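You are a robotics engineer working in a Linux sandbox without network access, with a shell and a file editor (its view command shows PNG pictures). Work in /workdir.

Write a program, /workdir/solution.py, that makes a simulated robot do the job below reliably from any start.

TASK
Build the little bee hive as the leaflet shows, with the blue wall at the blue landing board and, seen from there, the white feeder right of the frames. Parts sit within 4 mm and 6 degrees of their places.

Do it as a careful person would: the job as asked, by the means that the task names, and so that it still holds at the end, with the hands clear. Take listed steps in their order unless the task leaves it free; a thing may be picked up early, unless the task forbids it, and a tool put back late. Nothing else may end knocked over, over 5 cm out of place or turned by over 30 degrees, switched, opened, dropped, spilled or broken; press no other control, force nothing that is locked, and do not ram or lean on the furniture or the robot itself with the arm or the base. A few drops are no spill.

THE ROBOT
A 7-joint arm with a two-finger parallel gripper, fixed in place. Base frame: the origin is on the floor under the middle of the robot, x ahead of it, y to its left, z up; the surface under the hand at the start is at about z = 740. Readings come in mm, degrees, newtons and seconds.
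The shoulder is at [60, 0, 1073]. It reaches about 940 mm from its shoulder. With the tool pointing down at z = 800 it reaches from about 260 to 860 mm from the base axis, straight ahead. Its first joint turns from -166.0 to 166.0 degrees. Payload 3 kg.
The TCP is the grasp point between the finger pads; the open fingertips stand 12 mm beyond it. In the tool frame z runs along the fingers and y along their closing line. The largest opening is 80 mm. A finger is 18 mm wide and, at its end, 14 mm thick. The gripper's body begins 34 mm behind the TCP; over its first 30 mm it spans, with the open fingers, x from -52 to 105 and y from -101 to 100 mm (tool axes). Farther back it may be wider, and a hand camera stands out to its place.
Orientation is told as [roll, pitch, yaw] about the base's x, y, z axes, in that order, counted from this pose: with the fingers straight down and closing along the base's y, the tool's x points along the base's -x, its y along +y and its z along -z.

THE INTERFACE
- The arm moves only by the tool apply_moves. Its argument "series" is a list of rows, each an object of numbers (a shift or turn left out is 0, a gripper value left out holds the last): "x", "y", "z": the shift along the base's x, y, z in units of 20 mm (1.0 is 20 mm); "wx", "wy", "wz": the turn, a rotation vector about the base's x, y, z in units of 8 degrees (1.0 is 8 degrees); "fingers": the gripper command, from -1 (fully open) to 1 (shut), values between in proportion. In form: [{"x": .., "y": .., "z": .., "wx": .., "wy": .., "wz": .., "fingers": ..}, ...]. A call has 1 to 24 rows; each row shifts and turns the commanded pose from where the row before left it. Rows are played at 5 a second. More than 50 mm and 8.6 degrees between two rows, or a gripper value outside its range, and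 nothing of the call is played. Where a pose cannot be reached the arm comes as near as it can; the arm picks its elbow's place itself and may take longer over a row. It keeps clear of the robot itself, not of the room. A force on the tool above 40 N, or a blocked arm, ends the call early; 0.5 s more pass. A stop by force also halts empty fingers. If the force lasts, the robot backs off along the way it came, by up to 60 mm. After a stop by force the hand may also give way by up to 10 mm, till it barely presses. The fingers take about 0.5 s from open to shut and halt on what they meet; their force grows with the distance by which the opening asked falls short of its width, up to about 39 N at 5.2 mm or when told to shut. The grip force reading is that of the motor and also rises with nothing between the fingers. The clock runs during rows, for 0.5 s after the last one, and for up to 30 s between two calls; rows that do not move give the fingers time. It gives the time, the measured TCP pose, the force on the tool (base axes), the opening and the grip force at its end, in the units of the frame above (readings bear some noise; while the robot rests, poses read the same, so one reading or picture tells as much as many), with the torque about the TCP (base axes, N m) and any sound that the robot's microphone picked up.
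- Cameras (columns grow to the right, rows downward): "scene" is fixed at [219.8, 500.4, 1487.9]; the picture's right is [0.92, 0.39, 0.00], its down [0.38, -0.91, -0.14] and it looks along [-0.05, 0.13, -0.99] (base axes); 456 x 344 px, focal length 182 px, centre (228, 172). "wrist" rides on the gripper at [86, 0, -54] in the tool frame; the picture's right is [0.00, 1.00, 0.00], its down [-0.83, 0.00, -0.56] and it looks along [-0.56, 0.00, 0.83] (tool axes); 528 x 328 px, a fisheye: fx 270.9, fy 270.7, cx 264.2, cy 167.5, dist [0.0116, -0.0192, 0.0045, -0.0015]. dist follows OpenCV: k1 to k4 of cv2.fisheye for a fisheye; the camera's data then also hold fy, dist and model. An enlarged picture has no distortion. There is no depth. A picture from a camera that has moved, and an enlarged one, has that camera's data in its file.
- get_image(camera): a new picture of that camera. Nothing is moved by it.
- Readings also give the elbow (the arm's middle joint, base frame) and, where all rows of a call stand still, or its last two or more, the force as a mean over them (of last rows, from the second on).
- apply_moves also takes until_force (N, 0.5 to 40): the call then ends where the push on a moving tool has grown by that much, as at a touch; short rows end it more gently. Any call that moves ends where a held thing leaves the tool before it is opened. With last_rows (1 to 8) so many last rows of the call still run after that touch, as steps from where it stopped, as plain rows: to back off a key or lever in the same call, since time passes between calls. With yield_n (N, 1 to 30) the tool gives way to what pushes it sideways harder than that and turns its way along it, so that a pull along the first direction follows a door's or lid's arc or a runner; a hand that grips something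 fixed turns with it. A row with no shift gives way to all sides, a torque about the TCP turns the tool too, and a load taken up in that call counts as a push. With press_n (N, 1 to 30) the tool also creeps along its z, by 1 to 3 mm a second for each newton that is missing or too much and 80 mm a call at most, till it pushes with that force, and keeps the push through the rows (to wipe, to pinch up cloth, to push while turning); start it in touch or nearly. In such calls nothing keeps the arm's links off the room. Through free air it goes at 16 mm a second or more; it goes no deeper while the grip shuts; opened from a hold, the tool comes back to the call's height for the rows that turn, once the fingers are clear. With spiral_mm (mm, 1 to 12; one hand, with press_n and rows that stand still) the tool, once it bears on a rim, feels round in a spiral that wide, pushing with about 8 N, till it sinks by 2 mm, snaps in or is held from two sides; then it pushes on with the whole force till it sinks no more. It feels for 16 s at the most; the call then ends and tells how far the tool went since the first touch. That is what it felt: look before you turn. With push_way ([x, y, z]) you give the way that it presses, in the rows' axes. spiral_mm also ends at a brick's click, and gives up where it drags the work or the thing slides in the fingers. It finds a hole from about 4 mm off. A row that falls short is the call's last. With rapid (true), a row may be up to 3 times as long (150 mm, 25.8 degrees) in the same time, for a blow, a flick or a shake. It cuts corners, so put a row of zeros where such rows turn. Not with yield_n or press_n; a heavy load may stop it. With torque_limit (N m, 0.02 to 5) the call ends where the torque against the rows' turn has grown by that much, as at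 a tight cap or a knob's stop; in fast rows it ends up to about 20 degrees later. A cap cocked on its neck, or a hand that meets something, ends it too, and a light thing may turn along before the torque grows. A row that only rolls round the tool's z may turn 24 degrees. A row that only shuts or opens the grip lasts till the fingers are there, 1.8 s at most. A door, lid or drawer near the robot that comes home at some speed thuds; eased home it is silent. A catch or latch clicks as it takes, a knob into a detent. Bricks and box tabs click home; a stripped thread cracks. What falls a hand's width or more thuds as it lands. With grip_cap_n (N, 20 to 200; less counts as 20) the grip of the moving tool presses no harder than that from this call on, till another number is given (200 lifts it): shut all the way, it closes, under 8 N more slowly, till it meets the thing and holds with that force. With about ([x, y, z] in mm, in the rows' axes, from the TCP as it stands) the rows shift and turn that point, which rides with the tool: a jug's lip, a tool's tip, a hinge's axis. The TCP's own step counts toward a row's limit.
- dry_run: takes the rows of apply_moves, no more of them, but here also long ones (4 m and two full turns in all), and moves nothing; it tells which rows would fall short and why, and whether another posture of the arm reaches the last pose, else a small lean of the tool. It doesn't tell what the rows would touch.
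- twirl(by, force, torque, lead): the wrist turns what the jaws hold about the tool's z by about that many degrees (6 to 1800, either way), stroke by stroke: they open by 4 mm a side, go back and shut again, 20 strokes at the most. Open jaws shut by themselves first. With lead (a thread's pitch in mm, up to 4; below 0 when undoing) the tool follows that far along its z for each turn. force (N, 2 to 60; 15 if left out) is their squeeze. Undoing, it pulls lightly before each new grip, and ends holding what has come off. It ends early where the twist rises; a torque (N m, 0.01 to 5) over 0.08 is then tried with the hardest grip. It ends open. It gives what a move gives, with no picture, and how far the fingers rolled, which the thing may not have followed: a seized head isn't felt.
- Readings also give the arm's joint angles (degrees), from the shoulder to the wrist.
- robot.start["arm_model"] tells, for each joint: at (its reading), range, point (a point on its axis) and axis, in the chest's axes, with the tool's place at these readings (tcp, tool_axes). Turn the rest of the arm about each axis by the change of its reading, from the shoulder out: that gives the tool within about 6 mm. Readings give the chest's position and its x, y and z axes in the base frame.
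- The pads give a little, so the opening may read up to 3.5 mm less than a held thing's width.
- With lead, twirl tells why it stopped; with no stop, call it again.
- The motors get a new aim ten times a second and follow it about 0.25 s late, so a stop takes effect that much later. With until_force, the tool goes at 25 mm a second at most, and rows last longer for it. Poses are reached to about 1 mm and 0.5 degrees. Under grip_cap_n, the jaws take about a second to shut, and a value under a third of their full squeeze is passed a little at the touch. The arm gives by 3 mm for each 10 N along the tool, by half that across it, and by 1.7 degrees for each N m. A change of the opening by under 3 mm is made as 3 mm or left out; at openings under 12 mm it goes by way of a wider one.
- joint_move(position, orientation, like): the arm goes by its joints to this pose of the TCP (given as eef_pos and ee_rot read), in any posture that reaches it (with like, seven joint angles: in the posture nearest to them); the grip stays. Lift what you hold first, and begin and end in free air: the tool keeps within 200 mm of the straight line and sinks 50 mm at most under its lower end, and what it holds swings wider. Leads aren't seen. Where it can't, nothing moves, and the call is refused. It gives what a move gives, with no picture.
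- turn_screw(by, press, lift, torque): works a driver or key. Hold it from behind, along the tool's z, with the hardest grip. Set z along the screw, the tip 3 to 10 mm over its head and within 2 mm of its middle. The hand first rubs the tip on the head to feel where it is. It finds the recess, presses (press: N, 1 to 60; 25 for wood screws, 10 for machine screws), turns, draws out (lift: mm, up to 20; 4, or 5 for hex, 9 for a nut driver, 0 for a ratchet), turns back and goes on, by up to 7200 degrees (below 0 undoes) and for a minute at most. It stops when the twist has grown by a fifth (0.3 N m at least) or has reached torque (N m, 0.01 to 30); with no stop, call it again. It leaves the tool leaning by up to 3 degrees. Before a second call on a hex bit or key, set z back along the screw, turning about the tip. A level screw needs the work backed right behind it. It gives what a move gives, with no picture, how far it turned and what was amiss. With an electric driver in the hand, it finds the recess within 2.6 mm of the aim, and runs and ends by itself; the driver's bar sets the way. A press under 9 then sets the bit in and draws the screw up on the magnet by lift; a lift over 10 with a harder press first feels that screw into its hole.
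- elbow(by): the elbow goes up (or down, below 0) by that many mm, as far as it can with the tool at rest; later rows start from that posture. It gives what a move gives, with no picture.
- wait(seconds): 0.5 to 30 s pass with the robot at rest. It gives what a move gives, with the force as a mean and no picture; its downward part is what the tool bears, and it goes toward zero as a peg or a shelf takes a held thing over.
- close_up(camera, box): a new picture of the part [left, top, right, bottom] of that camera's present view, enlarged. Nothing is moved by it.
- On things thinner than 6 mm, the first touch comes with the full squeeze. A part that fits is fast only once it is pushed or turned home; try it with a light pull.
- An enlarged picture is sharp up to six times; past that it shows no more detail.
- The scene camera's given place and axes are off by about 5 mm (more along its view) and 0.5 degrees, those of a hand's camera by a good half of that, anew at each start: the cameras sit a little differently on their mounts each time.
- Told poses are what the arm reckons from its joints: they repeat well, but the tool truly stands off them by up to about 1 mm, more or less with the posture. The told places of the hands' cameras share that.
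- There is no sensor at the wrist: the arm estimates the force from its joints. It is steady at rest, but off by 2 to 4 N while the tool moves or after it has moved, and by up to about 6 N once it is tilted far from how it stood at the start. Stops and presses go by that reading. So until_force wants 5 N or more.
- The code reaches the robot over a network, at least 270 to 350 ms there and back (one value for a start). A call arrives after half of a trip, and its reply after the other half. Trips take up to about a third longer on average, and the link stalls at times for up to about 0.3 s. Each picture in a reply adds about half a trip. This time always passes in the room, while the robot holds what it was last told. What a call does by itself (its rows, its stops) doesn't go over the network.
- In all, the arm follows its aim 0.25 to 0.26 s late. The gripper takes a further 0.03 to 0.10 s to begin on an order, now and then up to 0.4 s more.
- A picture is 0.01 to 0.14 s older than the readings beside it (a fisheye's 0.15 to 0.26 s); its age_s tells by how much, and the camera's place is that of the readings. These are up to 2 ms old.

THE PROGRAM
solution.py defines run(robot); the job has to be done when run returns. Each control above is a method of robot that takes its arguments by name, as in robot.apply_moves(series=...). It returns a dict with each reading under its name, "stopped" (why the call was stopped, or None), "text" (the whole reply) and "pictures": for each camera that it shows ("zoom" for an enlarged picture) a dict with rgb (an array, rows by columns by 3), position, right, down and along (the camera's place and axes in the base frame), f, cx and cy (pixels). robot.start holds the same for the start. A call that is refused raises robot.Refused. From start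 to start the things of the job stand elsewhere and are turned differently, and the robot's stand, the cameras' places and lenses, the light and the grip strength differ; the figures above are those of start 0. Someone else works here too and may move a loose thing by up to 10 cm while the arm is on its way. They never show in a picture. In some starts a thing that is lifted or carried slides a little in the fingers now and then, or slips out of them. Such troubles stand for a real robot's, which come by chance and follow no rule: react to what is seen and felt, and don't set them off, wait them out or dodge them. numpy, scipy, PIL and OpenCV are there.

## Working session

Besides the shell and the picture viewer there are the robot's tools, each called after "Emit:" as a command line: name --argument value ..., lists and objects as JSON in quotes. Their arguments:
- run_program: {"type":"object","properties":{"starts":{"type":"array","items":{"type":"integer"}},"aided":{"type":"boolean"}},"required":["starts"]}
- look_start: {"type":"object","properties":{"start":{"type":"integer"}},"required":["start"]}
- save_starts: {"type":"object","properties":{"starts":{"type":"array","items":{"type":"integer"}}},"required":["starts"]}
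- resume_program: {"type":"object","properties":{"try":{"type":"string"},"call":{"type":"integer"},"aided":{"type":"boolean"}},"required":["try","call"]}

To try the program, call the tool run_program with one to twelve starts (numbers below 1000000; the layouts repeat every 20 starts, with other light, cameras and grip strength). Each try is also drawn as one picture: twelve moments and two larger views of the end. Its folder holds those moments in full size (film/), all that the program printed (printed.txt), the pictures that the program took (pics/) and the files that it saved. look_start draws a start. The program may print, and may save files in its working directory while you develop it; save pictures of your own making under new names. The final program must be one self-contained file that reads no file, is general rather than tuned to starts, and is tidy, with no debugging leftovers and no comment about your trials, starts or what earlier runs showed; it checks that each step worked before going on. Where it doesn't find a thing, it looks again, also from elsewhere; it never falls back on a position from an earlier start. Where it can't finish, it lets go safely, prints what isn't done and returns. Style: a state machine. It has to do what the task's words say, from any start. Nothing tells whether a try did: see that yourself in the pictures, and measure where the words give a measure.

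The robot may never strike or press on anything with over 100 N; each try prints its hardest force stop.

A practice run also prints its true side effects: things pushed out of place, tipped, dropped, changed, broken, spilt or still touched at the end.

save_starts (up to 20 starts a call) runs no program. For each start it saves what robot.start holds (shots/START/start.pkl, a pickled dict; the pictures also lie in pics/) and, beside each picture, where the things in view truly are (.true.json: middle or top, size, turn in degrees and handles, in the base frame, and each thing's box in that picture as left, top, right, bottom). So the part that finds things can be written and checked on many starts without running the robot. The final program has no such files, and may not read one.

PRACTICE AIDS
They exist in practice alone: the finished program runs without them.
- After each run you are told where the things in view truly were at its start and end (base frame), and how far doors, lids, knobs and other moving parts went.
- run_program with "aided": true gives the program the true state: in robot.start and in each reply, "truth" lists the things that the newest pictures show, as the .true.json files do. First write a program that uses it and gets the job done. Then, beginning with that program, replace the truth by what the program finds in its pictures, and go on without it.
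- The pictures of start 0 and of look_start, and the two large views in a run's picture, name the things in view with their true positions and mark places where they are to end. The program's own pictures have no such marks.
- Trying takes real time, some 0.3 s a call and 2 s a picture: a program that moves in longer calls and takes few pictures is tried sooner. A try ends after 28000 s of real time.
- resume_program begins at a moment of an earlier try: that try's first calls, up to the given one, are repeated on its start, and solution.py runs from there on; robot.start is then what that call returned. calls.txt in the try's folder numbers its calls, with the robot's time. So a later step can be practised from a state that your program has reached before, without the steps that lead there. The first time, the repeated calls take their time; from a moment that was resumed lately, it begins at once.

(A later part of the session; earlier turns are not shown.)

```bash
cd /workdir && ls && wc -l src/*.py && cat src/a_geo.py src/b_kit.py
```

```text
cases.pkl
cv.py
data.py
dev.py
devtail.py
dv.py
e1.py
e2.py
e3.py
e4.py
ed.py
extra.pkl
feat.pkl
feat.py
inhand.pkl
kin.py
mk.sh
mkset.py
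mont.py
nt.sh
old_d_arm.py
pics
rs.py
runs
shots
show.py
solution.py
src
start0
survey.py
survey.txt
survey2.py
sv.py
t1.py
t10.py
t11.py
t12.py
t13.py
t14.py
t15.py
t16.py
t17.py
t18.py
t2.py
t20.py
t21.py
t22.py
t23.py
t24.py
t25.py
t26.py
t27.py
t28.py
t3.py
t4.py
t5.py
t6.py
t7.py
t8.py
t9.py
tools.py
x_drop.py
  163 src/a_geo.py
   85 src/b_kit.py
  212 src/c_vis.py
   94 src/d_arm.py
  107 src/e_move.py
  315 src/f_find.py
  193 src/g_plan.py
   93 src/h_bench.py
  538 src/i_build.py
 1800 total
"""Builds the little bee hive: posts, walls, entrance block, frames, feeder, crown board, plug, roof.

Lengths are in mm, angles in degrees, poses are 4 x 4 matrices in the robot's base frame.
"""
import copy
import itertools
from collections import namedtuple

import cv2
import numpy as np
from scipy.spatial import ConvexHull
from scipy.spatial.transform import Rotation

UP = np.array([0.0, 0.0, 1.0])


# ---------------------------------------------------------------- poses and solids

def pose(x=0.0, y=0.0, z=0.0, yaw=0.0, pitch=0.0, roll=0.0):
    (cz, cy, cx), (sz, sy, sx) = np.cos(np.radians([yaw, pitch, roll])), np.sin(np.radians([yaw, pitch, roll]))
    return np.array([[cz * cy, cz * sy * sx - sz * cx, cz * sy * cx + sz * sx, x],
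                     [sz * cy, sz * sy * sx + cz * cx, sz * sy * cx - cz * sx, y],
                     [-sy, cy * sx, cy * cx, z],
                     [0.0, 0.0, 0.0, 1.0]])


def inv(T):
    out = np.eye(4)
    out[:3, :3] = T[:3, :3].T
    out[:3, 3] = -T[:3, :3].T @ T[:3, 3]
    return out


def apply(T, points):
    return np.asarray(points, float) @ T[:3, :3].T + T[:3, 3]


def shifted(T, by):
    out = T.copy()
    out[:3, 3] += by
    return out


def unit(v):
    return v / np.maximum(np.linalg.norm(v, axis=-1, keepdims=True), 1e-9)


def wrap(angle, period=360.0):
    return (angle + period / 2) % period - period / 2


def yaw_of(T):
    return np.degrees(np.arctan2(T[1, 0], T[0, 0]))


def tilt_of(T):
    return np.degrees(np.arccos(np.clip(T[2, 2], -1, 1)))


def turn_between(A, B):
    """The rotation vector, in base axes, that turns pose A into pose B."""
    return Rotation.from_matrix(B[:3, :3] @ A[:3, :3].T).as_rotvec(degrees=True)


def box(x0, x1, y0, y1, z0, z1):
    return lattice((x0, x1), (y0, y1), (z0, z1))


def slab(half_x, half_y, z0, z1):
    return box(-half_x, half_x, -half_y, half_y, z0, z1)


def ring(radius, z, sides=32):
    a = np.arange(sides) * 2 * np.pi / sides
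    return np.c_[radius * np.cos(a), radius * np.sin(a), np.full(sides, float(z))]


def lattice(xs, ys, zs):
    return np.array(list(itertools.product(xs, ys, zs)), float)


def rectangle(x0, x1, y0, y1, z):
    return np.array([[x0, y0, z], [x1, y0, z], [x1, y1, z], [x0, y1, z]], float)


class Shape:
    """A union of convex solids, with points along its edges and along outlines marked on its top."""

    def __init__(self, solids, marks=(), step=2.5):
        self.solids, self.marks = solids, marks
        self.corners = np.vstack(solids)
        self.centre = (self.corners.min(0) + self.corners.max(0)) / 2
        self.radius = np.linalg.norm(self.corners - self.centre, axis=1).max()
        hulls = [ConvexHull(s) for s in solids]
        self.planes = [np.unique(h.equations.round(5), axis=0) for h in hulls]
        rows = []
        for hull in hulls:
            for i, j in np.ndindex(*hull.neighbors.shape):
                k = hull.neighbors[i, j]
                n1, n2 = hull.equations[i, :3], hull.equations[k, :3]
                if k > i and n1 @ n2 < 0.9999:
                    rows.append(self.sample(*hull.points[np.delete(hull.simplices[i], j)], n1, n2, step))
        rows = np.vstack(rows)
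        p, n1, n2 = rows[:, :3], rows[:, 6:9], rows[:, 9:]
        cos = np.sum(n1 * n2, axis=1, keepdims=True)
        over_faces = p + 0.1 * n1 - 0.1 * unit(n2 - cos * n1), p + 0.1 * n2 - 0.1 * unit(n1 - cos * n2)
        rows = rows[(self.distance(over_faces[0]) > 0) & (self.distance(over_faces[1]) > 0)]
        drawn = [self.sample(a, b, UP, UP, step) for m in marks for a, b in zip(m, np.roll(m, -1, axis=0))]
        rows = np.vstack([rows] + drawn)
        self.points, self.tangents, self.n1, self.n2 = np.split(rows, 4, axis=1)
        cos = np.sum(self.n1 * self.n2, axis=1)
        self.sharp = (cos < 0.9) | (cos > 0.9999)

    @staticmethod
    def sample(a, b, n1, n2, step):
        n = max(1, int(round(np.linalg.norm(b - a) / step)))
        along = a + np.outer((np.arange(n) + 0.5) / n, b - a)
        return np.hstack([along, np.tile(np.r_[unit(b - a), n1, n2], (n, 1))])

    def distance(self, points):
        """A lower bound of the distance from the shape, below 0 inside it."""
        return np.min([(points @ p[:, :3].T + p[:, 3]).max(1) for p in self.planes], axis=0)

    def outermost(self, points):
        """Which of the points lie on the shape's convex hull, or nearly."""
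        planes = ConvexHull(self.corners).equations
        return (points @ planes[:, :3].T + planes[:, 3]).max(1) > -3.5

    def gap_to(self, points, enough):
        near = np.all((points > self.corners.min(0) - enough) & (points < self.corners.max(0) + enough), axis=1)
        return self.distance(points[near]).min() if near.any() else enough

    def hides(self, eye, points):
        """Which points cannot be seen from the eye, all in the shape's own frame."""
        rays = points - eye
        limit = 1 - 0.3 / np.linalg.norm(rays, axis=1)
        hidden = np.zeros(len(points), bool)
        for p in self.planes:
            slope = rays @ p[:, :3].T
            slope[np.abs(slope) < 1e-9] = 1e-9
            at = -(p[:, :3] @ eye + p[:, 3] + 0.03) / slope
            enter = np.where(slope < 0, at, 0).max(1)
            leave = np.where(slope > 0, at, np.inf).min(1)
            hidden |= (enter < leave) & (enter < limit)
        return hidden


def merged(things):
    """One shape out of a list of (shape, pose)."""
    return Shape([apply(T, s) for shape, T in things for s in shape.solids],
                 [apply(T, m) for shape, T in things for m in shape.marks])


def heights(things):
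    """The lowest and the highest z of a list of (shape, pose)."""
    z = np.concatenate([apply(T, shape.corners)[:, 2] for shape, T in things])
    return z.min(), z.max()


def between(A, B, share):
    T = shifted(A, share * (B[:3, 3] - A[:3, 3]))
    T[:3, :3] = Rotation.from_rotvec(share * turn_between(A, B), degrees=True).as_matrix() @ A[:3, :3]
    return T


# ---------------------------------------------------------------- the kit and the hand

TABLE = 740.0
PIXEL_CENTRE = 0.5
BOARD = 24.0                          # thickness of the floor board and of the low racks
WALL_HEIGHT = 105.0
FRONT, BACK, SIDE = -51.0, 81.0, 100.0   # lines of the posts on the floor board; the landing board is at -y
MIDDLE = (FRONT + BACK) / 2
NOTCHES = (-72.0, -36.0, 0.0, 36.0, 72.0)
RIM = BOARD + WALL_HEIGHT
LUG = 11.4                            # thickness of the lugs of frames and feeder
CROWN_TOP = 22.0
PLUG_STEM, PLUG_TOP = 16.0, 30.0
RIDGE = 89.0
ROOF_SEAT = RIM - 10


def prism(outline, half, axis):
    """A convex outline, drawn out by half to both sides along x (axis 0) or y (axis 1)."""
    return np.array([np.insert(np.array(p, float), axis, side) for p in outline for side in (-half, half)])


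def notched_wall(entrance):
    def tooth(a, b):
        return prism([(a, 93), (b, 93), (a, 101), (b, 101), (a + 3 * (a > -93), 105), (b - 3 * (b < 93), 105)], 4.5, 1)

    ends = [-93.5] + [x + side for x in NOTCHES for side in (-10.5, 10.5)] + [93.5]
    feet = [box(-93.5, -23.5, -4.5, 4.5, 0, 13), box(23.5, 93.5, -4.5, 4.5, 0, 13)] if entrance else []
    return Shape([slab(93.5, 4.5, 13 * entrance, 93), *feet, *(tooth(a, b) for a, b in zip(ends[::2], ends[1::2]))])


def tongue(side):
    return np.vstack([box(7 * side, 23 * side, 0, 8, 0, 12), box(7 * side, 20.8 * side, 8, 11, 0, 9.8)])


FLOOR = Shape([slab(118, 99, 0, BOARD)],
              [rectangle(x - 7, x + 7, y - 7, y + 7, BOARD) for x in (-SIDE, SIDE) for y in (FRONT, BACK)]
              + [rectangle(-75, 75, -99, -73, BOARD)])
POST = Shape([np.vstack([box(-6, 13, -6, 9, 0, 105), box(-6, 9, -6, 13, 0, 105)]), box(-13, -5, -13, -5, 0, 105), box(-13, -6, 5, 13, 0, 105),
              box(5, 13, -13, -6, 0, 105), np.vstack([slab(6.6, 6.6, -15, 0), slab(4, 4, -18, -15)])], step=1.5)
END_WALL = Shape([np.vstack([slab(59.5, 4.5, 2.4, WALL_HEIGHT - 2.4), slab(57.1, 2.3, 0, WALL_HEIGHT)])], step=1.5)
BACK_WALL = notched_wall(False)
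BLUE_WALL = notched_wall(True)
BLOCK = Shape([box(-28, 28, -12, 0, 7, 24), box(-28, -7, -12, 0, 0, 7), box(7, 28, -12, 0, 0, 7),
               tongue(-1), tongue(1)], step=1.0)
FRAME = Shape([slab(76, 10, -LUG, 0), slab(55, 7, -92, -LUG)], step=1.5)
FEEDER = Shape([slab(55, 13, -87.5, 0), slab(76, 10, -LUG, 0)], [rectangle(-52.5, 52.5, -10.5, 10.5, 0)], step=1.5)
CROWN = Shape([slab(113, 79, 0, 6.7), np.vstack([ring(21, 6.7), ring(21, CROWN_TOP)])], [ring(14, CROWN_TOP)])
PLUG = Shape([np.vstack([ring(16, PLUG_STEM), ring(16, PLUG_TOP - 1), ring(15, PLUG_TOP)]),
              np.vstack([ring(11.5, 0), ring(11.5, PLUG_STEM)])], step=1.0)
ROOF = Shape([prism([(0, 68), (0, 75), (side * 98, 29), (side * 98, 35.5)], 130, 0) for side in (-1, 1)]
             + [slab(130, 11, 68, RIDGE), prism([(-88, 0), (88, 0), (-88, 33), (88, 33), (0, 68)], 122.5, 0)])
TABLE_TOP = Shape([slab(2000, 2000, -50, 0)], step=2000), pose(z=TABLE)

# The hand's frame has its origin at the TCP, z back along the fingers, y along their closing line
# and x away from the camera, so that its roll, pitch and yaw are those of the readings.
HAND = Shape([np.vstack([slab(17, 100, 36, 36), slab(22, 104, 48, 48), slab(32, 104, 112, 112)]),
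              box(28, 52, -18, 18, 52, 92),
              prism([(-98, 50), (-112, 69), (-92, 86), (-77, 66)], 14, 1),
              prism([(-82, 70), (-90, 82), (-28, 112), (-28, 98)], 7, 1),
              np.vstack([ring(46, 105, 8), ring(85, 125, 8), ring(85, 165, 8)])], step=8.0)
FINGER = Shape([box(-9, 9, 0, 14, -12, 11),
                np.vstack([box(-9, 9, 5, 14, 9, 9), box(-10.5, 10.5, 14, 27, 30, 40)])], step=3.0)


def fingers(hand, gap):
    return [(FINGER, hand @ pose(yaw=side) @ pose(y=gap / 2)) for side in (0, 180)]


def outfit(hand, gap, load=()):
    """The hand, its fingers and its load, which is a list of (shape, pose in the hand)."""
    return [(HAND, hand), *fingers(hand, gap), *((shape, hand @ T) for shape, T in load)]


def clearance(group, others, enough=40.0):
    """The least distance between two lists of (shape, pose), or enough if it is more."""
    least = enough
    for a, A in group:
        for b, B in others:
            T = inv(B) @ A
            if np.linalg.norm(apply(T, a.centre) - b.centre) - a.radius - b.radius < least:
                least = min(least, b.gap_to(apply(T, a.points), least), a.gap_to(apply(inv(T), b.points), least))
    return least
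```

```bash
cd /workdir && cat src/d_arm.py src/e_move.py
```

```text
# ---------------------------------------------------------------- the arm's joints

def spin(axis, angles):
    """Rotation matrices about one axis."""
    return Rotation.from_rotvec(np.multiply.outer(angles, axis), degrees=True).as_matrix()


def turned(R, v):
    return np.einsum("...ij,...j->...i", R, v)


def swing(axis, a, b):
    """The angles about the axis that turn the vectors a towards the vectors b."""
    return np.degrees(np.arctan2(np.cross(a, b) @ axis, np.sum(a * b, axis=-1) - (a @ axis) * (b @ axis)))


def double_swing(outer, inner, a, b, side):
    """The angles about two square axes that turn a into b, and where that can be done."""
    rest = np.sum(b * b, axis=-1) - (b @ outer) ** 2 - (a @ inner) ** 2
    between = (np.multiply.outer(b @ outer, outer) + np.multiply.outer(a @ inner, inner)
               + np.multiply.outer(side * np.sqrt(np.maximum(rest, 0)), np.cross(outer, inner)))
    return swing(outer, between, b), swing(inner, a, between), rest >= 0


class Kinematics:
    """The arm's seven joints in closed form, from the model that the robot gives at the start."""

    def __init__(self, start):
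        model, chest = start["arm_model"], np.array(start["chest position"], float)
        self.zero = np.array(model["at"], float)
        self.low, self.high = np.array(model["range"], float).T
        self.points = np.array(model["point"]) + chest
        self.axes = unit(np.array(model["axis"], float))
        self.hand = np.eye(4)
        self.hand[:3, :3] = Rotation.from_matrix(np.array(model["tool_axes"]).T * [-1, 1, -1]).as_matrix()
        self.hand[:3, 3] = model["tcp"] + chest
        self.shoulder, self.elbow, self.wrist = self.points[[0, 3, 4]]

    def forward(self, q):
        """The hand's pose, and a point on each joint's axis."""
        T, points = np.eye(4), []
        for point, axis, angle in zip(self.points, self.axes, q - self.zero):
            points.append(apply(T, point))
            T[:3, :3] = T[:3, :3] @ spin(axis, angle)
            T[:3, 3] = points[-1] - T[:3, :3] @ point
        return T @ self.hand, np.array(points)

    def solutions(self, hand):
        """Rows of joint angles that give this pose of the hand, for all angles of the last joint."""
        a = self.axes
        last, wrist_side, shoulder_side = (g.ravel() for g in np.meshgrid(
            np.arange(self.low[6], self.high[6], 2.0) - self.zero[6], (-1, 1), (-1, 1)))
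        G = hand @ inv(self.hand)
        R = G[:3, :3] @ spin(a[6], -last)
        reach = self.shoulder - apply(G, self.points[6]) - turned(R, self.wrist - self.points[6])
        upper, fore = self.shoulder - self.elbow, self.wrist - self.elbow
        cos = (upper @ upper + fore @ fore - np.sum(reach ** 2, axis=1)) / 2 / np.sqrt((upper @ upper) * (fore @ fore))
        opening = swing(a[3], fore, upper)
        bend = opening - np.sign(opening) * np.degrees(np.arccos(np.clip(cos, -1, 1)))
        t6, t5, wrist_ok = double_swing(a[5], a[4], turned(spin(a[3], -bend), upper) - fore,
                                        turned(R.transpose(0, 2, 1), reach), wrist_side)
        R = R @ spin(a[5], t6) @ spin(a[4], t5) @ spin(a[3], -bend)
        t1, t2, shoulder_ok = double_swing(a[0], a[1], np.tile(a[2], (len(R), 1)), R @ a[2], shoulder_side)
        t3 = swing(a[2], a[3], turned(spin(a[1], -t2) @ spin(a[0], -t1) @ R, a[3]))
        middle = (self.low + self.high) / 2
        q = wrap(np.c_[t1, t2, t3, bend, -t5, -t6, last] + self.zero - middle) + middle
        return q[(np.abs(cos) < 1) & wrist_ok & shoulder_ok & np.all((q > self.low + 2) & (q < self.high - 2), axis=1)]

    def cost(self, q):
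        """Small for an upright elbow, a plain wrist and joints far from the ends of their ranges."""
        zone = np.array([25, 25, 25, 14, 25, 25, 20])
        low = self.low + [0, 0, 0, 24, 0, 0, 0]    # the elbow is straight before its range ends
        strain = np.maximum(1 - np.minimum(self.high - q, q - low) / zone, 0)
        return 4 * np.sum(strain ** 2, axis=-1) + (q[..., 2] / 70) ** 2 + (q[..., 4] / 110) ** 2

    def follow(self, path):
        """The easiest way through a list of hand poses: its cost and the joint angles at each pose."""
        costs, chains = None, None
        for T in path:
            q = self.solutions(T)
            if len(q) == 0:
                return np.inf, None
            if chains is None:
                costs, chains = self.cost(q), q[:, None]
                continue
            jump = np.abs(q[:, None] - chains[None, :, -1]).max(2)
            total = np.maximum(costs, self.cost(q)[:, None]) + (jump / 60) ** 4
            costs, chains = total.min(1), np.concatenate([chains[total.argmin(1)], q[:, None]], axis=1)
        return costs.min(), chains[costs.argmin()]

    def azimuth(self, point):
        return np.degrees(np.arctan2(point[1] - self.shoulder[1], point[0] - self.shoulder[0]))


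# ---------------------------------------------------------------- moving and looking

class Trouble(Exception):
    """A step did not work."""


class Arm:
    """The robot's controls, in terms of poses of the hand."""

    def __init__(self, robot):
        self.robot = robot
        self.reading = robot.start
        self.kinematics = Kinematics(robot.start)
        self.lens = robot.start["pictures"]["wrist"]
        self.camera = inv(self.hand) @ View(self.lens).told
        self.mount = np.eye(4)
        self.opening = self.gap

    @property
    def hand(self):
        return pose(*self.reading["eef_pos"], *self.reading["ee_rot"][::-1])

    @property
    def joints(self):
        return np.array(self.reading["joint angles"], float)

    @property
    def gap(self):
        return float(self.reading["finger_gap"])

    @staticmethod
    def rows(start, end, stride, twist):
        shift, turn = end[:3, 3] - start[:3, 3], turn_between(start, end)
        count = max(1, int(np.ceil(max(np.linalg.norm(shift) / stride, np.linalg.norm(turn) / twist))))
        row = np.r_[shift / 20, turn / 8] / count
        return [dict(zip(("x", "y", "z", "wx", "wy", "wz"), map(float, row)))] * count

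    def play(self, rows, **options):
        """Plays the rows and tells whether they were stopped."""
        for first in range(0, len(rows), 24):
            self.reading = self.robot.apply_moves(series=rows[first:first + 24], **options)
            if self.reading["stopped"]:
                return True
        return False

    def glide(self, target, stride=35.0, **options):
        """Goes straight to the target, by stride mm a row, and tells whether something stopped it."""
        return self.play(self.rows(self.hand, target, stride, 7.0), **options)

    def follow(self, path, stride=35.0):
        """Goes through free air along a list of poses."""
        rows = [row for a, b in zip([self.hand] + path, path) for row in self.rows(a, b, stride, 7.0)]
        if self.play(rows + [{"x": 0.0}]):
            raise Trouble(f"the arm was stopped: {self.reading['stopped']}")
        if self.off(path[-1])[0] > 12:
            raise Trouble("the arm fell short")

    def off(self, target):
        return np.linalg.norm(target[:3, 3] - self.hand[:3, 3]), np.linalg.norm(turn_between(self.hand, target))

    def settle(self, target):
        """Takes out what the arm stands off a target in free air."""
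        for _ in range(3):
            shift, turn = self.off(target)
            if shift < 0.35 and turn < 0.2:
                break
            self.play(self.rows(self.hand, target, 20.0, 5.0) + [{"x": 0.0}])

    def can_follow(self, path):
        rows = [row for a, b in zip([self.hand] + path, path) for row in self.rows(a, b, 60.0, 60.0)]
        return "fall short" not in self.robot.dry_run(series=rows[:24])["text"]

    def jump(self, target, like):
        """Goes by the joints to the target, and tells whether the robot did so."""
        angles = Rotation.from_matrix(target[:3, :3]).as_euler("xyz", degrees=True)
        try:
            self.reading = self.robot.joint_move(position=target[:3, 3].tolist(), orientation=angles.tolist(),
                                                 like=like.tolist())
        except self.robot.Refused:
            return False
        return self.off(target)[0] < 10

    def open_to(self, opening):
        self.opening = float(np.clip(opening, 0, 80))
        self.play([{"fingers": 1 - self.opening / 40}])

    def viewpoint(self, point, distance, yaw, pitch):
        """The pose of the hand from which its camera looks straight at the point."""
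        T = pose(yaw=yaw, pitch=pitch)
        return shifted(T, point - apply(T @ self.camera, distance * UP))

    def shoot(self, points=None):
        """A picture of the hand's camera: a wide one, or one that just takes in the points."""
        middle, size = np.array([self.lens["cx"], self.lens["cy"]]), np.array(self.lens["rgb"].shape[1::-1])
        low, high = middle - self.lens["f"] * np.array([[0.72, 0.44], [-0.72, -0.44]])
        if points is not None:
            p = apply(inv(self.hand @ self.camera), points)
            angle = np.arctan2(np.linalg.norm(p[:, :2], axis=1, keepdims=True), p[:, 2:])
            uv = middle + unit(p[:, :2]) * angle * self.lens["f"]
            low = np.clip(uv.min(0) - 15, 0, size - 90)
            high = np.clip(uv.max(0) + 15, low + 90, size)
        picture = self.robot.close_up(camera="wrist", box=[*map(int, low), *map(int, high)])["pictures"]["zoom"]
        view = View(picture, self.mount)
        view.ride(view.told @ inv(self.camera), self.gap)
        return view
```

```bash
cd /workdir && cat src/i_build.py
```

```text
# ---------------------------------------------------------------- the state machine

HIGH = TABLE + 285.0                     # the hand stays above this over parts of the table that it does not know
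HINT, THERE, SURE = 0.25, 0.38, 0.5      # beliefs: worth a closer look, still in its place, settled
STANCES = [(0, 20), (-65, 4), (65, 4), (0, 52), (0, -5), (0, 32), (-50, 20), (50, 20), (0, 8), (0, 44),
           (180, 20), (180, 4), (0, -18), (-50, 44), (50, 44), (180, 44), (0, 60)]     # turn and pitch of a look
HOPS = [(0, 0), (2, 0), (-2, 0), (0, 2), (0, -2), (2, 2), (-2, -2), (-2, 2), (2, -2), (4, 0), (-4, 0), (0, 4), (0, -4)]
WALLS = (END_KIND, BACK_KIND, BLUE_KIND)
PATIENCE = 6                             # troubles in one step before the work is given up


def note(*what):
    pass


class Builder:
    """Each state is a method that returns the next state."""

    def __init__(self, robot):
        self.robot, self.arm, self.bench = robot, Arm(robot), Bench()
        self.kinematics = self.arm.kinematics
        self.todo = leaflet_steps()
        self.lookouts, self.close_ups = [], []
        self.part = self.plan = self.origin = self.aim = None
        self.held = self.looks = None    # the held part's pose in the hand: as it is taken to be, as last seen
        self.troubles = self.misses = 0

    def run(self):
        state = self.find_floor
        while state:
            note("STATE", state.__name__)
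            try:
                state = state()
            except (Trouble, self.robot.Refused) as trouble:
                print(f"{self.step.kind.name}: {trouble}")
                self.troubles += 1
                state = self.recover if self.troubles < PATIENCE + 3 else self.give_up

    @property
    def step(self):
        return self.todo[0]

    @property
    def load(self):
        return [] if self.held is None else [(self.part.kind.shape, self.held)]

    @property
    def seats(self):
        return [self.bench.floor @ seat for seat in self.step.seats]

    @property
    def goal(self):
        """Where the held part is to go; a seat moves with the floor board."""
        planned = self.plan.place.goal
        if self.plan.purpose != BUILD:
            return planned
        return min(self.seats, key=lambda seat: np.linalg.norm(turn_between(seat, planned)))

    @property
    def sideways(self):
        return self.plan.purpose == BUILD and self.step.way[2] == 0

    # ---- getting about

    def rise(self, level):
        hand = self.arm.hand
        lift = level - heights(outfit(hand, self.arm.gap, self.load))[0]
        if lift > 6:
            self.arm.play(self.arm.rows(hand, shifted(hand, lift * UP), 30.0, 7.0))

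    def travel(self, target, joints):
        """Goes over the things on the table to a pose that is above them all."""
        shift, turn = self.arm.off(target)
        if shift < 150 and turn < 20 and np.abs(joints - self.arm.joints).max() < 40:
            return self.arm.follow([target])
        tipping = 0 if self.held is None else abs(tilt_of(target @ self.held) - tilt_of(self.arm.hand @ self.held))
        self.rise(self.bench.skyline(self.part) + 55 + tipping)
        if not self.arm.jump(target, joints):
            raise Trouble("the arm found no way there")

    def go_to(self, hand):
        """Travels to a pose if that is easy to reach, and tells whether it is."""
        cost, joints = self.kinematics.follow([hand])
        if cost < 3:
            self.travel(hand, joints[0])
        return cost < 3

    def looks_at(self, point, radius=None):
        """Pictures of a place from high up, each from another side, enlarged to the radius if one is given."""
        azimuth, taken = self.kinematics.azimuth(point), []
        level = max(HIGH, self.bench.skyline() + 60)
        for turn, pitch in STANCES:
            hands = (self.arm.viewpoint(point, distance, azimuth + turn, pitch) for distance in range(250, 990, 15))
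            hand = next(T for T in hands if heights(outfit(T, 80))[0] > level)
            along = (hand @ self.arm.camera)[:3, 2]
            if all(along @ other < 0.945 for other in taken) and self.go_to(hand):
                taken.append(along)
                yield self.arm.shoot(radius and point + ring(radius, 0, 8))

    def pictures(self, point, count, radius=None):
        return list(itertools.islice(self.looks_at(point, radius), count))

    def spot(self, azimuth, radius):
        return apply(pose(*self.kinematics.shoulder[:2], TABLE, azimuth), [radius, 0, 0])

    # ---- getting to know the table

    def find_floor(self):
        self.arm.open_to(80)
        scene = [View(self.robot.get_image(camera="scene")["pictures"]["scene"])] * (self.troubles < 2)
        for views in itertools.chain([scene], (self.pictures(self.spot(a, 560), 1) for a in (60, 20, -20, -60, 100, -100))):
            for rating, T in locate(views, FLOOR_KIND, self.kinematics.shoulder, 900):
                note("floor", rating, T[:2, 3])
                if rating > THERE:
                    self.bench.floor = T
                    return self.calibrate
        raise Trouble("the floor board is not to be seen")

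    def calibrate(self):
        """Looks at the floor board from several sides, which tells how the camera sits on the hand."""
        centre = apply(self.bench.floor, BOARD * UP)
        azimuth = self.kinematics.azimuth(centre)
        radius = np.linalg.norm((centre - self.kinematics.shoulder)[:2]) + 75
        self.lookouts = [self.arm.shoot() for turn in (34, -28, 0)
                         if self.go_to(self.arm.viewpoint(self.spot(azimuth + turn, radius), 490, azimuth + turn, 18))]
        found = locate(self.lookouts[-1:], FLOOR_KIND, centre, 250)
        if not found or found[0][0] < HINT:
            raise Trouble("the floor board is not where it seemed to be")
        floor = found[0][1]
        near = [self.arm.shoot(apply(floor, 1.1 * FLOOR.corners))
                for turn, pitch, distance in ((-80, 5, 330), (0, 34, 300), (80, 5, 330), (0, 0, 300))
                if self.go_to(self.arm.viewpoint(apply(floor, BOARD * UP), distance, azimuth + turn, pitch))]
        mount, floor, share = calibrate(self.lookouts + near, floor)
        beliefs = [belief([view], FLOOR_KIND, floor) for view in near]
        note("cal", found[0][0], mount[:3, 3], share, beliefs, floor[:2, 3], yaw_of(floor))
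        if len(near) < 2 or min(beliefs) < SURE:
            raise Trouble("the pictures of the floor board do not agree")
        self.arm.mount, self.bench.floor = mount, floor
        return self.survey

    def survey(self):
        for kind, count in KIT.items():
            self.find(kind, count)
        self.bench.take_stock()
        self.lookouts, self.troubles = [], 0
        return self.choose

    def places(self):
        """Places on the table around the floor board."""
        azimuth = self.kinematics.azimuth(self.bench.floor[:3, 3])
        return [self.spot(azimuth + turn, radius) for turn, radius in
                ((25, 360), (-15, 400), (-25, 780), (25, 720), (0, 700), (55, 500), (-50, 560))]

    def sights(self):
        """Sets of pictures to search: those at hand, then new ones from more and more places."""
        yield self.lookouts
        yield from (views for _, views in self.close_ups[::-1])
        yield from (self.pictures(place, 1) for place in self.places())

    def find(self, kind, count):
        """Searches until count parts of the kind are known that stand as they should, and tells whether they are."""
        bench, doubted = self.bench, []
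        for views in self.sights():
            missing = count - len(bench.of(kind))
            for rating, T in locate(views, kind, bench.floor[:3, 3], 680, bench.things(), missing + 1):
                if rating > HINT and not any(alike(kind, T, U, 8) for U in doubted):
                    doubted.append(T)
                    note("hint", kind.name, rating, T[:2, 3])
                    self.examine(kind, T)
                    if len(bench.of(kind)) >= count:
                        return True
        return False

    def examine(self, kind, T):
        """Looks closer, from two sides, at what may be a part, and notes it if it is one."""
        bench, centre = self.bench, apply(T, kind.shape.centre)
        at_hand = [views for point, views in self.close_ups
                   if np.linalg.norm((point - centre)[:2]) + kind.shape.radius < 165]
        for views in at_hand[-1:] + [None]:
            if views is None:
                views = self.pictures(centre, 2, max(kind.shape.radius + 30, 130))
                self.close_ups.append((centre, views))
            if len(views) < 2:
                continue
            fits = [bench.sight_part(views, kind, T)]
            if fits[0][1] < 0.65:
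                fits += [bench.sight_part(views, kind, guess)
                         for _, guess in locate(views, kind, centre, kind.shape.radius + 20, bench.things())]
            U, rating = max(fits, key=lambda fit: fit[1])
            note("examined", kind.name, rating, U[:3, 3], yaw_of(U))
            if rating > SURE and not overlaps(kind.shape, U, bench.things()):
                return bench.loose.append(Part(kind, U))

    # ---- taking a part

    def choose(self):
        """Picks the part for the next step, and plans how to move it."""
        step, bench = self.step, self.bench
        self.part, self.close_ups = None, []
        if self.troubles >= PATIENCE:
            return self.give_up
        if not bench.of(step.kind) and not self.find(step.kind, 1):
            raise Trouble("it is not to be seen")
        parts = bench.of(step.kind)
        for group in [part for part in parts if part.fallen], [part for part in parts if not part.fallen]:
            for method in (self.direct_plan, self.indirect_plan):
                plans = [(plan, part) for plan, part in zip(map(method, group), group) if plan]
                if plans:
                    self.plan, self.part = min(plans, key=lambda p: p[0].pick.cost + p[0].place.cost)
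                    note("plan", step.kind.name, self.plan.purpose, self.plan.pick.cost, self.plan.place.cost, self.plan.pick.grip.hand[:3, 3], tilt_of(self.plan.pick.grip.hand), self.plan.place.drop)
                    return self.approach
        raise Trouble("there is no way to move it")

    def direct_plan(self, part):
        return self.bench.planner(self.kinematics, part).plan(self.step, part.T, self.seats, part.banned)

    def indirect_plan(self, part):
        """A plan that first brings the part to where it can be taken better."""
        bench, planner = self.bench, self.bench.planner(self.kinematics, part)
        on_table = tilt_of(part.T) < 4 and part.T[2, 3] < TABLE + 4
        return (on_table and planner.slide(self.step, part.T, self.seats, bench.ground, part.banned)
                or planner.set_down(self.step, part.T, self.seats, bench.berths(part), part.banned))

    def still_there(self):
        """Fits the part to a new picture. Returns how far it is from where it was taken to be, or None."""
        part = self.part
        view = self.arm.shoot(apply(part.T, part.kind.shape.centre) + ring(part.kind.shape.radius + 20, 0, 8))
        if len(view.edges(part.kind.shape, part.T, self.bench.things(part))[0]) < 30:
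            return 0.0
        T, rating = self.bench.sight_part([view], part.kind, part.T, part)
        note("there", rating, apply(inv(part.T), T[:3, 3]), yaw_of(inv(part.T) @ T))
        if rating < THERE:
            return None
        way, part.T = separation(part.kind.shape, T, part.T), T
        return way

    def approach(self):
        """Goes above the part and then near it, checking each time that it is still where it was."""
        arm, part, pick = self.arm, self.part, self.plan.pick
        hand, clear, top = pick.route.path
        if arm.gap < 70:
            arm.open_to(80)
        self.travel(top, pick.route.joints)
        if not arm.can_follow([clear, hand]):
            part.banned.append(pick.grip)
            raise Trouble("the arm cannot reach it that way")
        for near in (False, True):
            between_pads = unit(UP - hand[2, 1] * hand[:3, 1])
            arm.follow([shifted(part.T @ pick.grip.hand, 45 * between_pads) if near else clear])
            way = self.still_there()
            if way is None or way > 5:
                print(f"{part.kind.name}: it has moved")
                self.troubles += 0.5
                arm.follow([clear, top])
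                return self.search if way is None else self.choose
        return self.grasp

    def grasp(self):
        arm, part, pick = self.arm, self.part, self.plan.pick
        hand = part.T @ pick.grip.hand
        arm.open_to(pick.opening)
        met = arm.glide(hand, 5.0, until_force=10)
        if not met:
            arm.settle(hand)
            arm.open_to(0)
        note("gap", met, arm.gap, arm.off(hand), arm.reading["ft_force"])
        if met or abs(arm.gap - pick.grip.width) > 4:
            print(f"{part.kind.name}: the fingers did not get hold of it")
            self.troubles += 1
            arm.open_to(pick.opening)
            arm.follow(pick.route.path[1:], 15.0)
            return self.search
        self.held = self.looks = inv(pick.grip.hand)
        self.origin = part.T
        return self.slide if self.plan.purpose == SLIDE else self.lift

    def slide(self):
        path = self.plan.place.route.path
        self.arm.follow(path[1:-2], 12.0)
        self.part.T = self.arm.hand @ self.held
        self.arm.open_to(self.plan.pick.opening)
        self.held = None
        self.arm.follow(path[-2:])
        self.part.banned = []
        return self.choose

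    # ---- bringing it to its place

    def holding(self):
        return abs(self.arm.gap - self.plan.pick.grip.width) < 5

    def check_hold(self):
        if not self.holding():
            raise Trouble("it slipped out of the fingers")

    def lift(self):
        self.arm.follow([shifted(self.arm.hand, 20 * UP)], 7.0)
        self.arm.follow(self.plan.pick.route.path[1:], 25.0)
        self.check_hold()
        return self.carry

    def carry(self):
        arm, route = self.arm, self.plan.place.route
        self.part.T = arm.hand @ self.held
        self.travel(route.path[-1], route.joints)
        self.check_hold()
        if not arm.can_follow(route.path[-2::-1]):
            self.part.banned.append(self.plan.pick.grip)
            raise Trouble("the arm cannot reach its place")
        arm.follow([route.path[-2]])
        return self.align

    def sight_held(self, views):
        """Fits the held part to the pictures. A slide counts only if it is more than the camera's error."""
        shape = self.part.kind.shape
        self.check_hold()
        looks, share = fit_in_hand(views, shape, self.looks, -views[-1].hand[2, :3])
        foot = shape.corners[:, 2].min() * UP
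        shift = apply(inv(self.held) @ looks, foot) - foot
        turn = np.linalg.norm(turn_between(self.held, looks))
        note("held", share, shift, turn)
        if share > 0.5 and (np.linalg.norm(shift[:2]) > 4.5 or turn * shape.radius > 210):
            self.held = shifted(looks, [0, self.held[1, 3] - looks[1, 3], 0])
        elif share > 0.5 and abs(shift[2]) > 3.5:
            self.held = self.held @ pose(z=shift[2])
        change, self.looks = separation(shape, self.looks, looks), looks if share > 0.5 else self.looks
        self.part.T = views[-1].hand @ self.held
        return change

    def sight_hive(self, views):
        """Fits the hive to the pictures, as far as they show it, and tells how far it has moved."""
        bench, before = self.bench, self.bench.floor
        if not bench.shows_hive(views):
            return 0.0
        for span in (0, 125):
            floor, rating = bench.sight_hive(views, span)
            note("hive", span, rating, (inv(before) @ floor)[:2, 3], yaw_of(inv(before) @ floor))
            if rating > SURE:
                bench.floor = floor
                return separation(FLOOR, before, floor)
        raise Trouble("the hive is not where it was")

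    def align(self):
        """Brings the part to just before its goal, by what the camera sees of both."""
        arm, step, building = self.arm, self.step, self.plan.purpose == BUILD
        views = [arm.shoot()]
        self.sight_held(views)
        if building and self.sight_hive(views) > 10:
            return self.reroute
        hand = self.goal @ inv(self.held)
        if self.sideways:
            back = shifted(hand, -50 * self.goal[:3, :3] @ step.way + 12 * UP)
            arm.follow([shifted(back, 60 * UP), back], 20.0)
            return self.push_in
        arm.follow([shifted(hand, (step.depth + 22) * UP)], 20.0)
        views.append(arm.shoot())
        self.sight_held(views)
        if building and self.sight_hive(views[1:]) > 10:
            return self.reroute
        return self.enter

    def reroute(self):
        """Plans the way anew, as the hive has been moved."""
        print("The hive has moved.")
        planner = self.bench.planner(self.kinematics, self.part)
        place = planner.place(self.step, self.plan.pick.grip.width, self.held, self.seats)
        if not place:
            raise Trouble("its place is out of reach with this grip")
        self.plan = self.plan._replace(place=place)
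        self.rise(planner.skyline + 55)
        return self.carry

    def push_in(self):
        """Slides the block over the floor board into the entrance."""
        arm, step, seat = self.arm, self.step, self.goal
        hop = HOPS[self.misses % 3]
        hand, way = shifted(seat @ inv(self.held), seat[:3, :2] @ hop), seat[:3, :3] @ step.way
        before = shifted(hand, -(step.depth + 6) * way)
        arm.follow([shifted(before, 8 * UP)], 20.0)
        arm.settle(shifted(before, 8 * UP))
        arm.glide(shifted(before, -4 * UP), 1.0, until_force=5)
        level = (arm.hand[2, 3] - hand[2, 3] + 1.0) * UP
        arm.settle(shifted(before, level))
        arm.glide(shifted(hand, level + 2.5 * way), 1.5, until_force=7)
        short = (hand[:3, 3] - arm.hand[:3, 3]) @ way
        note("pushed", level[2], short, arm.reading["stopped"], arm.reading["ft_force"])
        self.check_hold()
        if short < 3.5:
            return self.release
        self.misses += 1
        arm.follow([shifted(before, level + 6 * UP)], 7.0)
        if self.misses % 3 == 0:
            arm.follow(self.plan.place.route.path[1:-1])
            raise Trouble("it does not go in")
        return self.push_in

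    def enter(self):
        """Feels the part into the mouth of its seat, after each miss a little to another side."""
        arm, step, goal, drop = self.arm, self.step, self.goal, self.plan.place.drop
        hop = HOPS[self.misses % len(HOPS)] if self.plan.purpose == BUILD or self.misses % 2 else (0, 0)
        self.aim = shifted(goal @ inv(self.held), goal[:3, :2] @ hop + drop * UP)
        depth = step.depth - drop
        arm.settle(shifted(self.aim, (depth + 20) * UP))
        stopped = depth > 12 and arm.glide(shifted(self.aim, (depth - 9) * UP), 2.5, until_force=7)
        note("entry", hop, stopped, arm.hand[2, 3] - self.aim[2, 3], arm.reading["ft_force"], arm.reading["torque"])
        self.check_hold()
        swung = step.kind in WALLS and self.plan.purpose == BUILD and self.sight_held([arm.shoot()]) > 5
        if not stopped and not swung:
            return self.lower
        self.misses += 1
        arm.follow([shifted(self.aim, (depth + 30) * UP)], 7.0)
        if swung or self.misses % 4 == 0:
            raise Trouble("it does not go in")
        return self.align

    def lower(self):
        """Lowers the part till it bears on its seat."""
        arm, aim = self.arm, self.aim
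        arm.glide(shifted(aim, 4 * UP), 4.0, until_force=12)
        note("slide", arm.reading["stopped"], arm.hand[2, 3] - aim[2, 3], arm.reading["ft_force"], arm.reading["torque"])
        stopped = arm.glide(shifted(aim, -(0 if self.plan.place.drop else 12) * UP), 1.0, until_force=7)
        note("seat", stopped, arm.hand[2, 3] - aim[2, 3], arm.reading["ft_force"], arm.reading["torque"])
        self.check_hold()
        if self.plan.purpose == BUILD and arm.hand[2, 3] - aim[2, 3] > max(self.step.depth / 2, 14):
            self.misses += 1
            arm.follow([shifted(aim, (self.step.depth + 30) * UP)], 10.0)
            raise Trouble("it does not go home")
        return self.release

    def release(self):
        arm, width, path = self.arm, self.plan.pick.grip.width, self.plan.place.route.path
        planner = self.bench.planner(self.kinematics, self.part)
        arm.open_to(planner.opening(arm.hand, width, (20, 14, 9, 6), 0.7) or width + 3.5)
        self.part.T, self.held = self.goal, None
        arm.follow([shifted(arm.hand, path[1][:3, 3] - path[0][:3, 3])], 12.0)
        arm.follow([shifted(arm.hand, (path[-2][2, 3] - arm.hand[2, 3]) * UP)])
        arm.open_to(80)
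        return self.verify if self.plan.purpose == BUILD else self.choose

    # ---- checking it

    def seated(self, T):
        """The seat in which a part at pose T sits, or None."""
        kind = self.step.kind
        for seat in self.seats:
            D = inv(seat) @ T
            turn = np.linalg.norm(turn_between(seat, T)) if kind.period else tilt_of(D)
            if np.linalg.norm(apply(D, kind.shape.centre) - kind.shape.centre) < 3.2 and turn < 4.5:
                return seat
        return None

    def verify(self):
        """Checks in a picture that the part sits in its seat."""
        bench, part = self.bench, self.part
        views = [self.arm.shoot()]
        self.sight_hive(views)
        part.T = self.goal
        T = refine(views, part.kind, part.T, bench.things(part), lift=1.5)
        rating = belief(views, part.kind, T, bench.things(part))
        note("verify", bench.shows_hive(views), rating, (inv(part.T) @ T)[:3, 3], yaw_of(inv(part.T) @ T))
        if bench.shows_hive(views) and rating > SURE and self.seated(T) is not None:
            return self.advance
        return self.search

    def advance(self):
        bench, part = self.bench, self.part
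        bench.loose.remove(part)
        bench.add(part.kind.shape, inv(bench.floor) @ part.T)
        self.part, self.troubles, self.misses = None, 0, 0
        self.todo.pop(0)
        return self.choose if self.todo else self.finish

    # ---- when things go wrong

    def recover(self):
        bench = self.bench
        if bench.ground is None:
            return self.find_floor if self.troubles < PATIENCE else self.give_up
        if self.held is not None and self.holding():
            return self.put_back
        if self.held is not None:
            self.part.T, self.held = self.arm.hand @ self.held, None
            note("dropped from", self.part.T[:3, 3], "rest", self.origin[:3, 3])
        self.rise(bench.skyline(self.part) + 55)
        return self.search if self.part else self.choose

    def put_back(self):
        """Takes the held part back to where it came from, to be taken anew."""
        self.plan = Plan(SET_DOWN, self.plan.pick, Place(0, self.origin, 0, self.plan.pick.route))
        self.rise(self.bench.skyline(self.part) + 55)
        return self.carry

    def search(self):
        """Looks from several sides for the part, which may lie anyhow, and at what stands around it."""
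        bench, part = self.bench, self.part
        last = np.r_[apply(part.T, part.kind.shape.centre)[:2], TABLE + 60]
        self.arm.open_to(80)
        for place, radius in [(last, 170), (last, 300), *((place + 40 * UP, 220) for place in self.places())]:
            views = self.pictures(place, 4, radius)
            rating, T = bench.seek(views, part, place, radius + 40)
            note("seek", rating, *([] if T is None else [T[:3, 3], yaw_of(T), tilt_of(T)]))
            if rating > SURE:
                break
        else:
            bench.loose.remove(part)
            self.part = None
            raise Trouble("it is not to be seen")
        part.T = T
        self.sight_hive(views)
        seat = self.seated(T)
        if seat is not None:
            part.T = seat
            return self.advance
        part.fallen = True
        bench.review(views, part)
        self.troubles += 0.5
        return self.choose

    # ---- ends

    def finish(self):
        self.rise(self.bench.skyline() + 80)
        print("The hive is built.")

    def give_up(self):
        """Sets down what is held, clears the hand and tells what is left to do."""
        if self.held is not None:
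            self.arm.glide(shifted(self.arm.hand, -300 * UP), 5.0, until_force=8)
        self.arm.open_to(self.arm.gap + 12)
        self.held = None
        self.rise(self.bench.skyline() + 80)
        print("Not done:", ", ".join(step.kind.name for step in self.todo))


def run(robot):
    Builder(robot).run()
```

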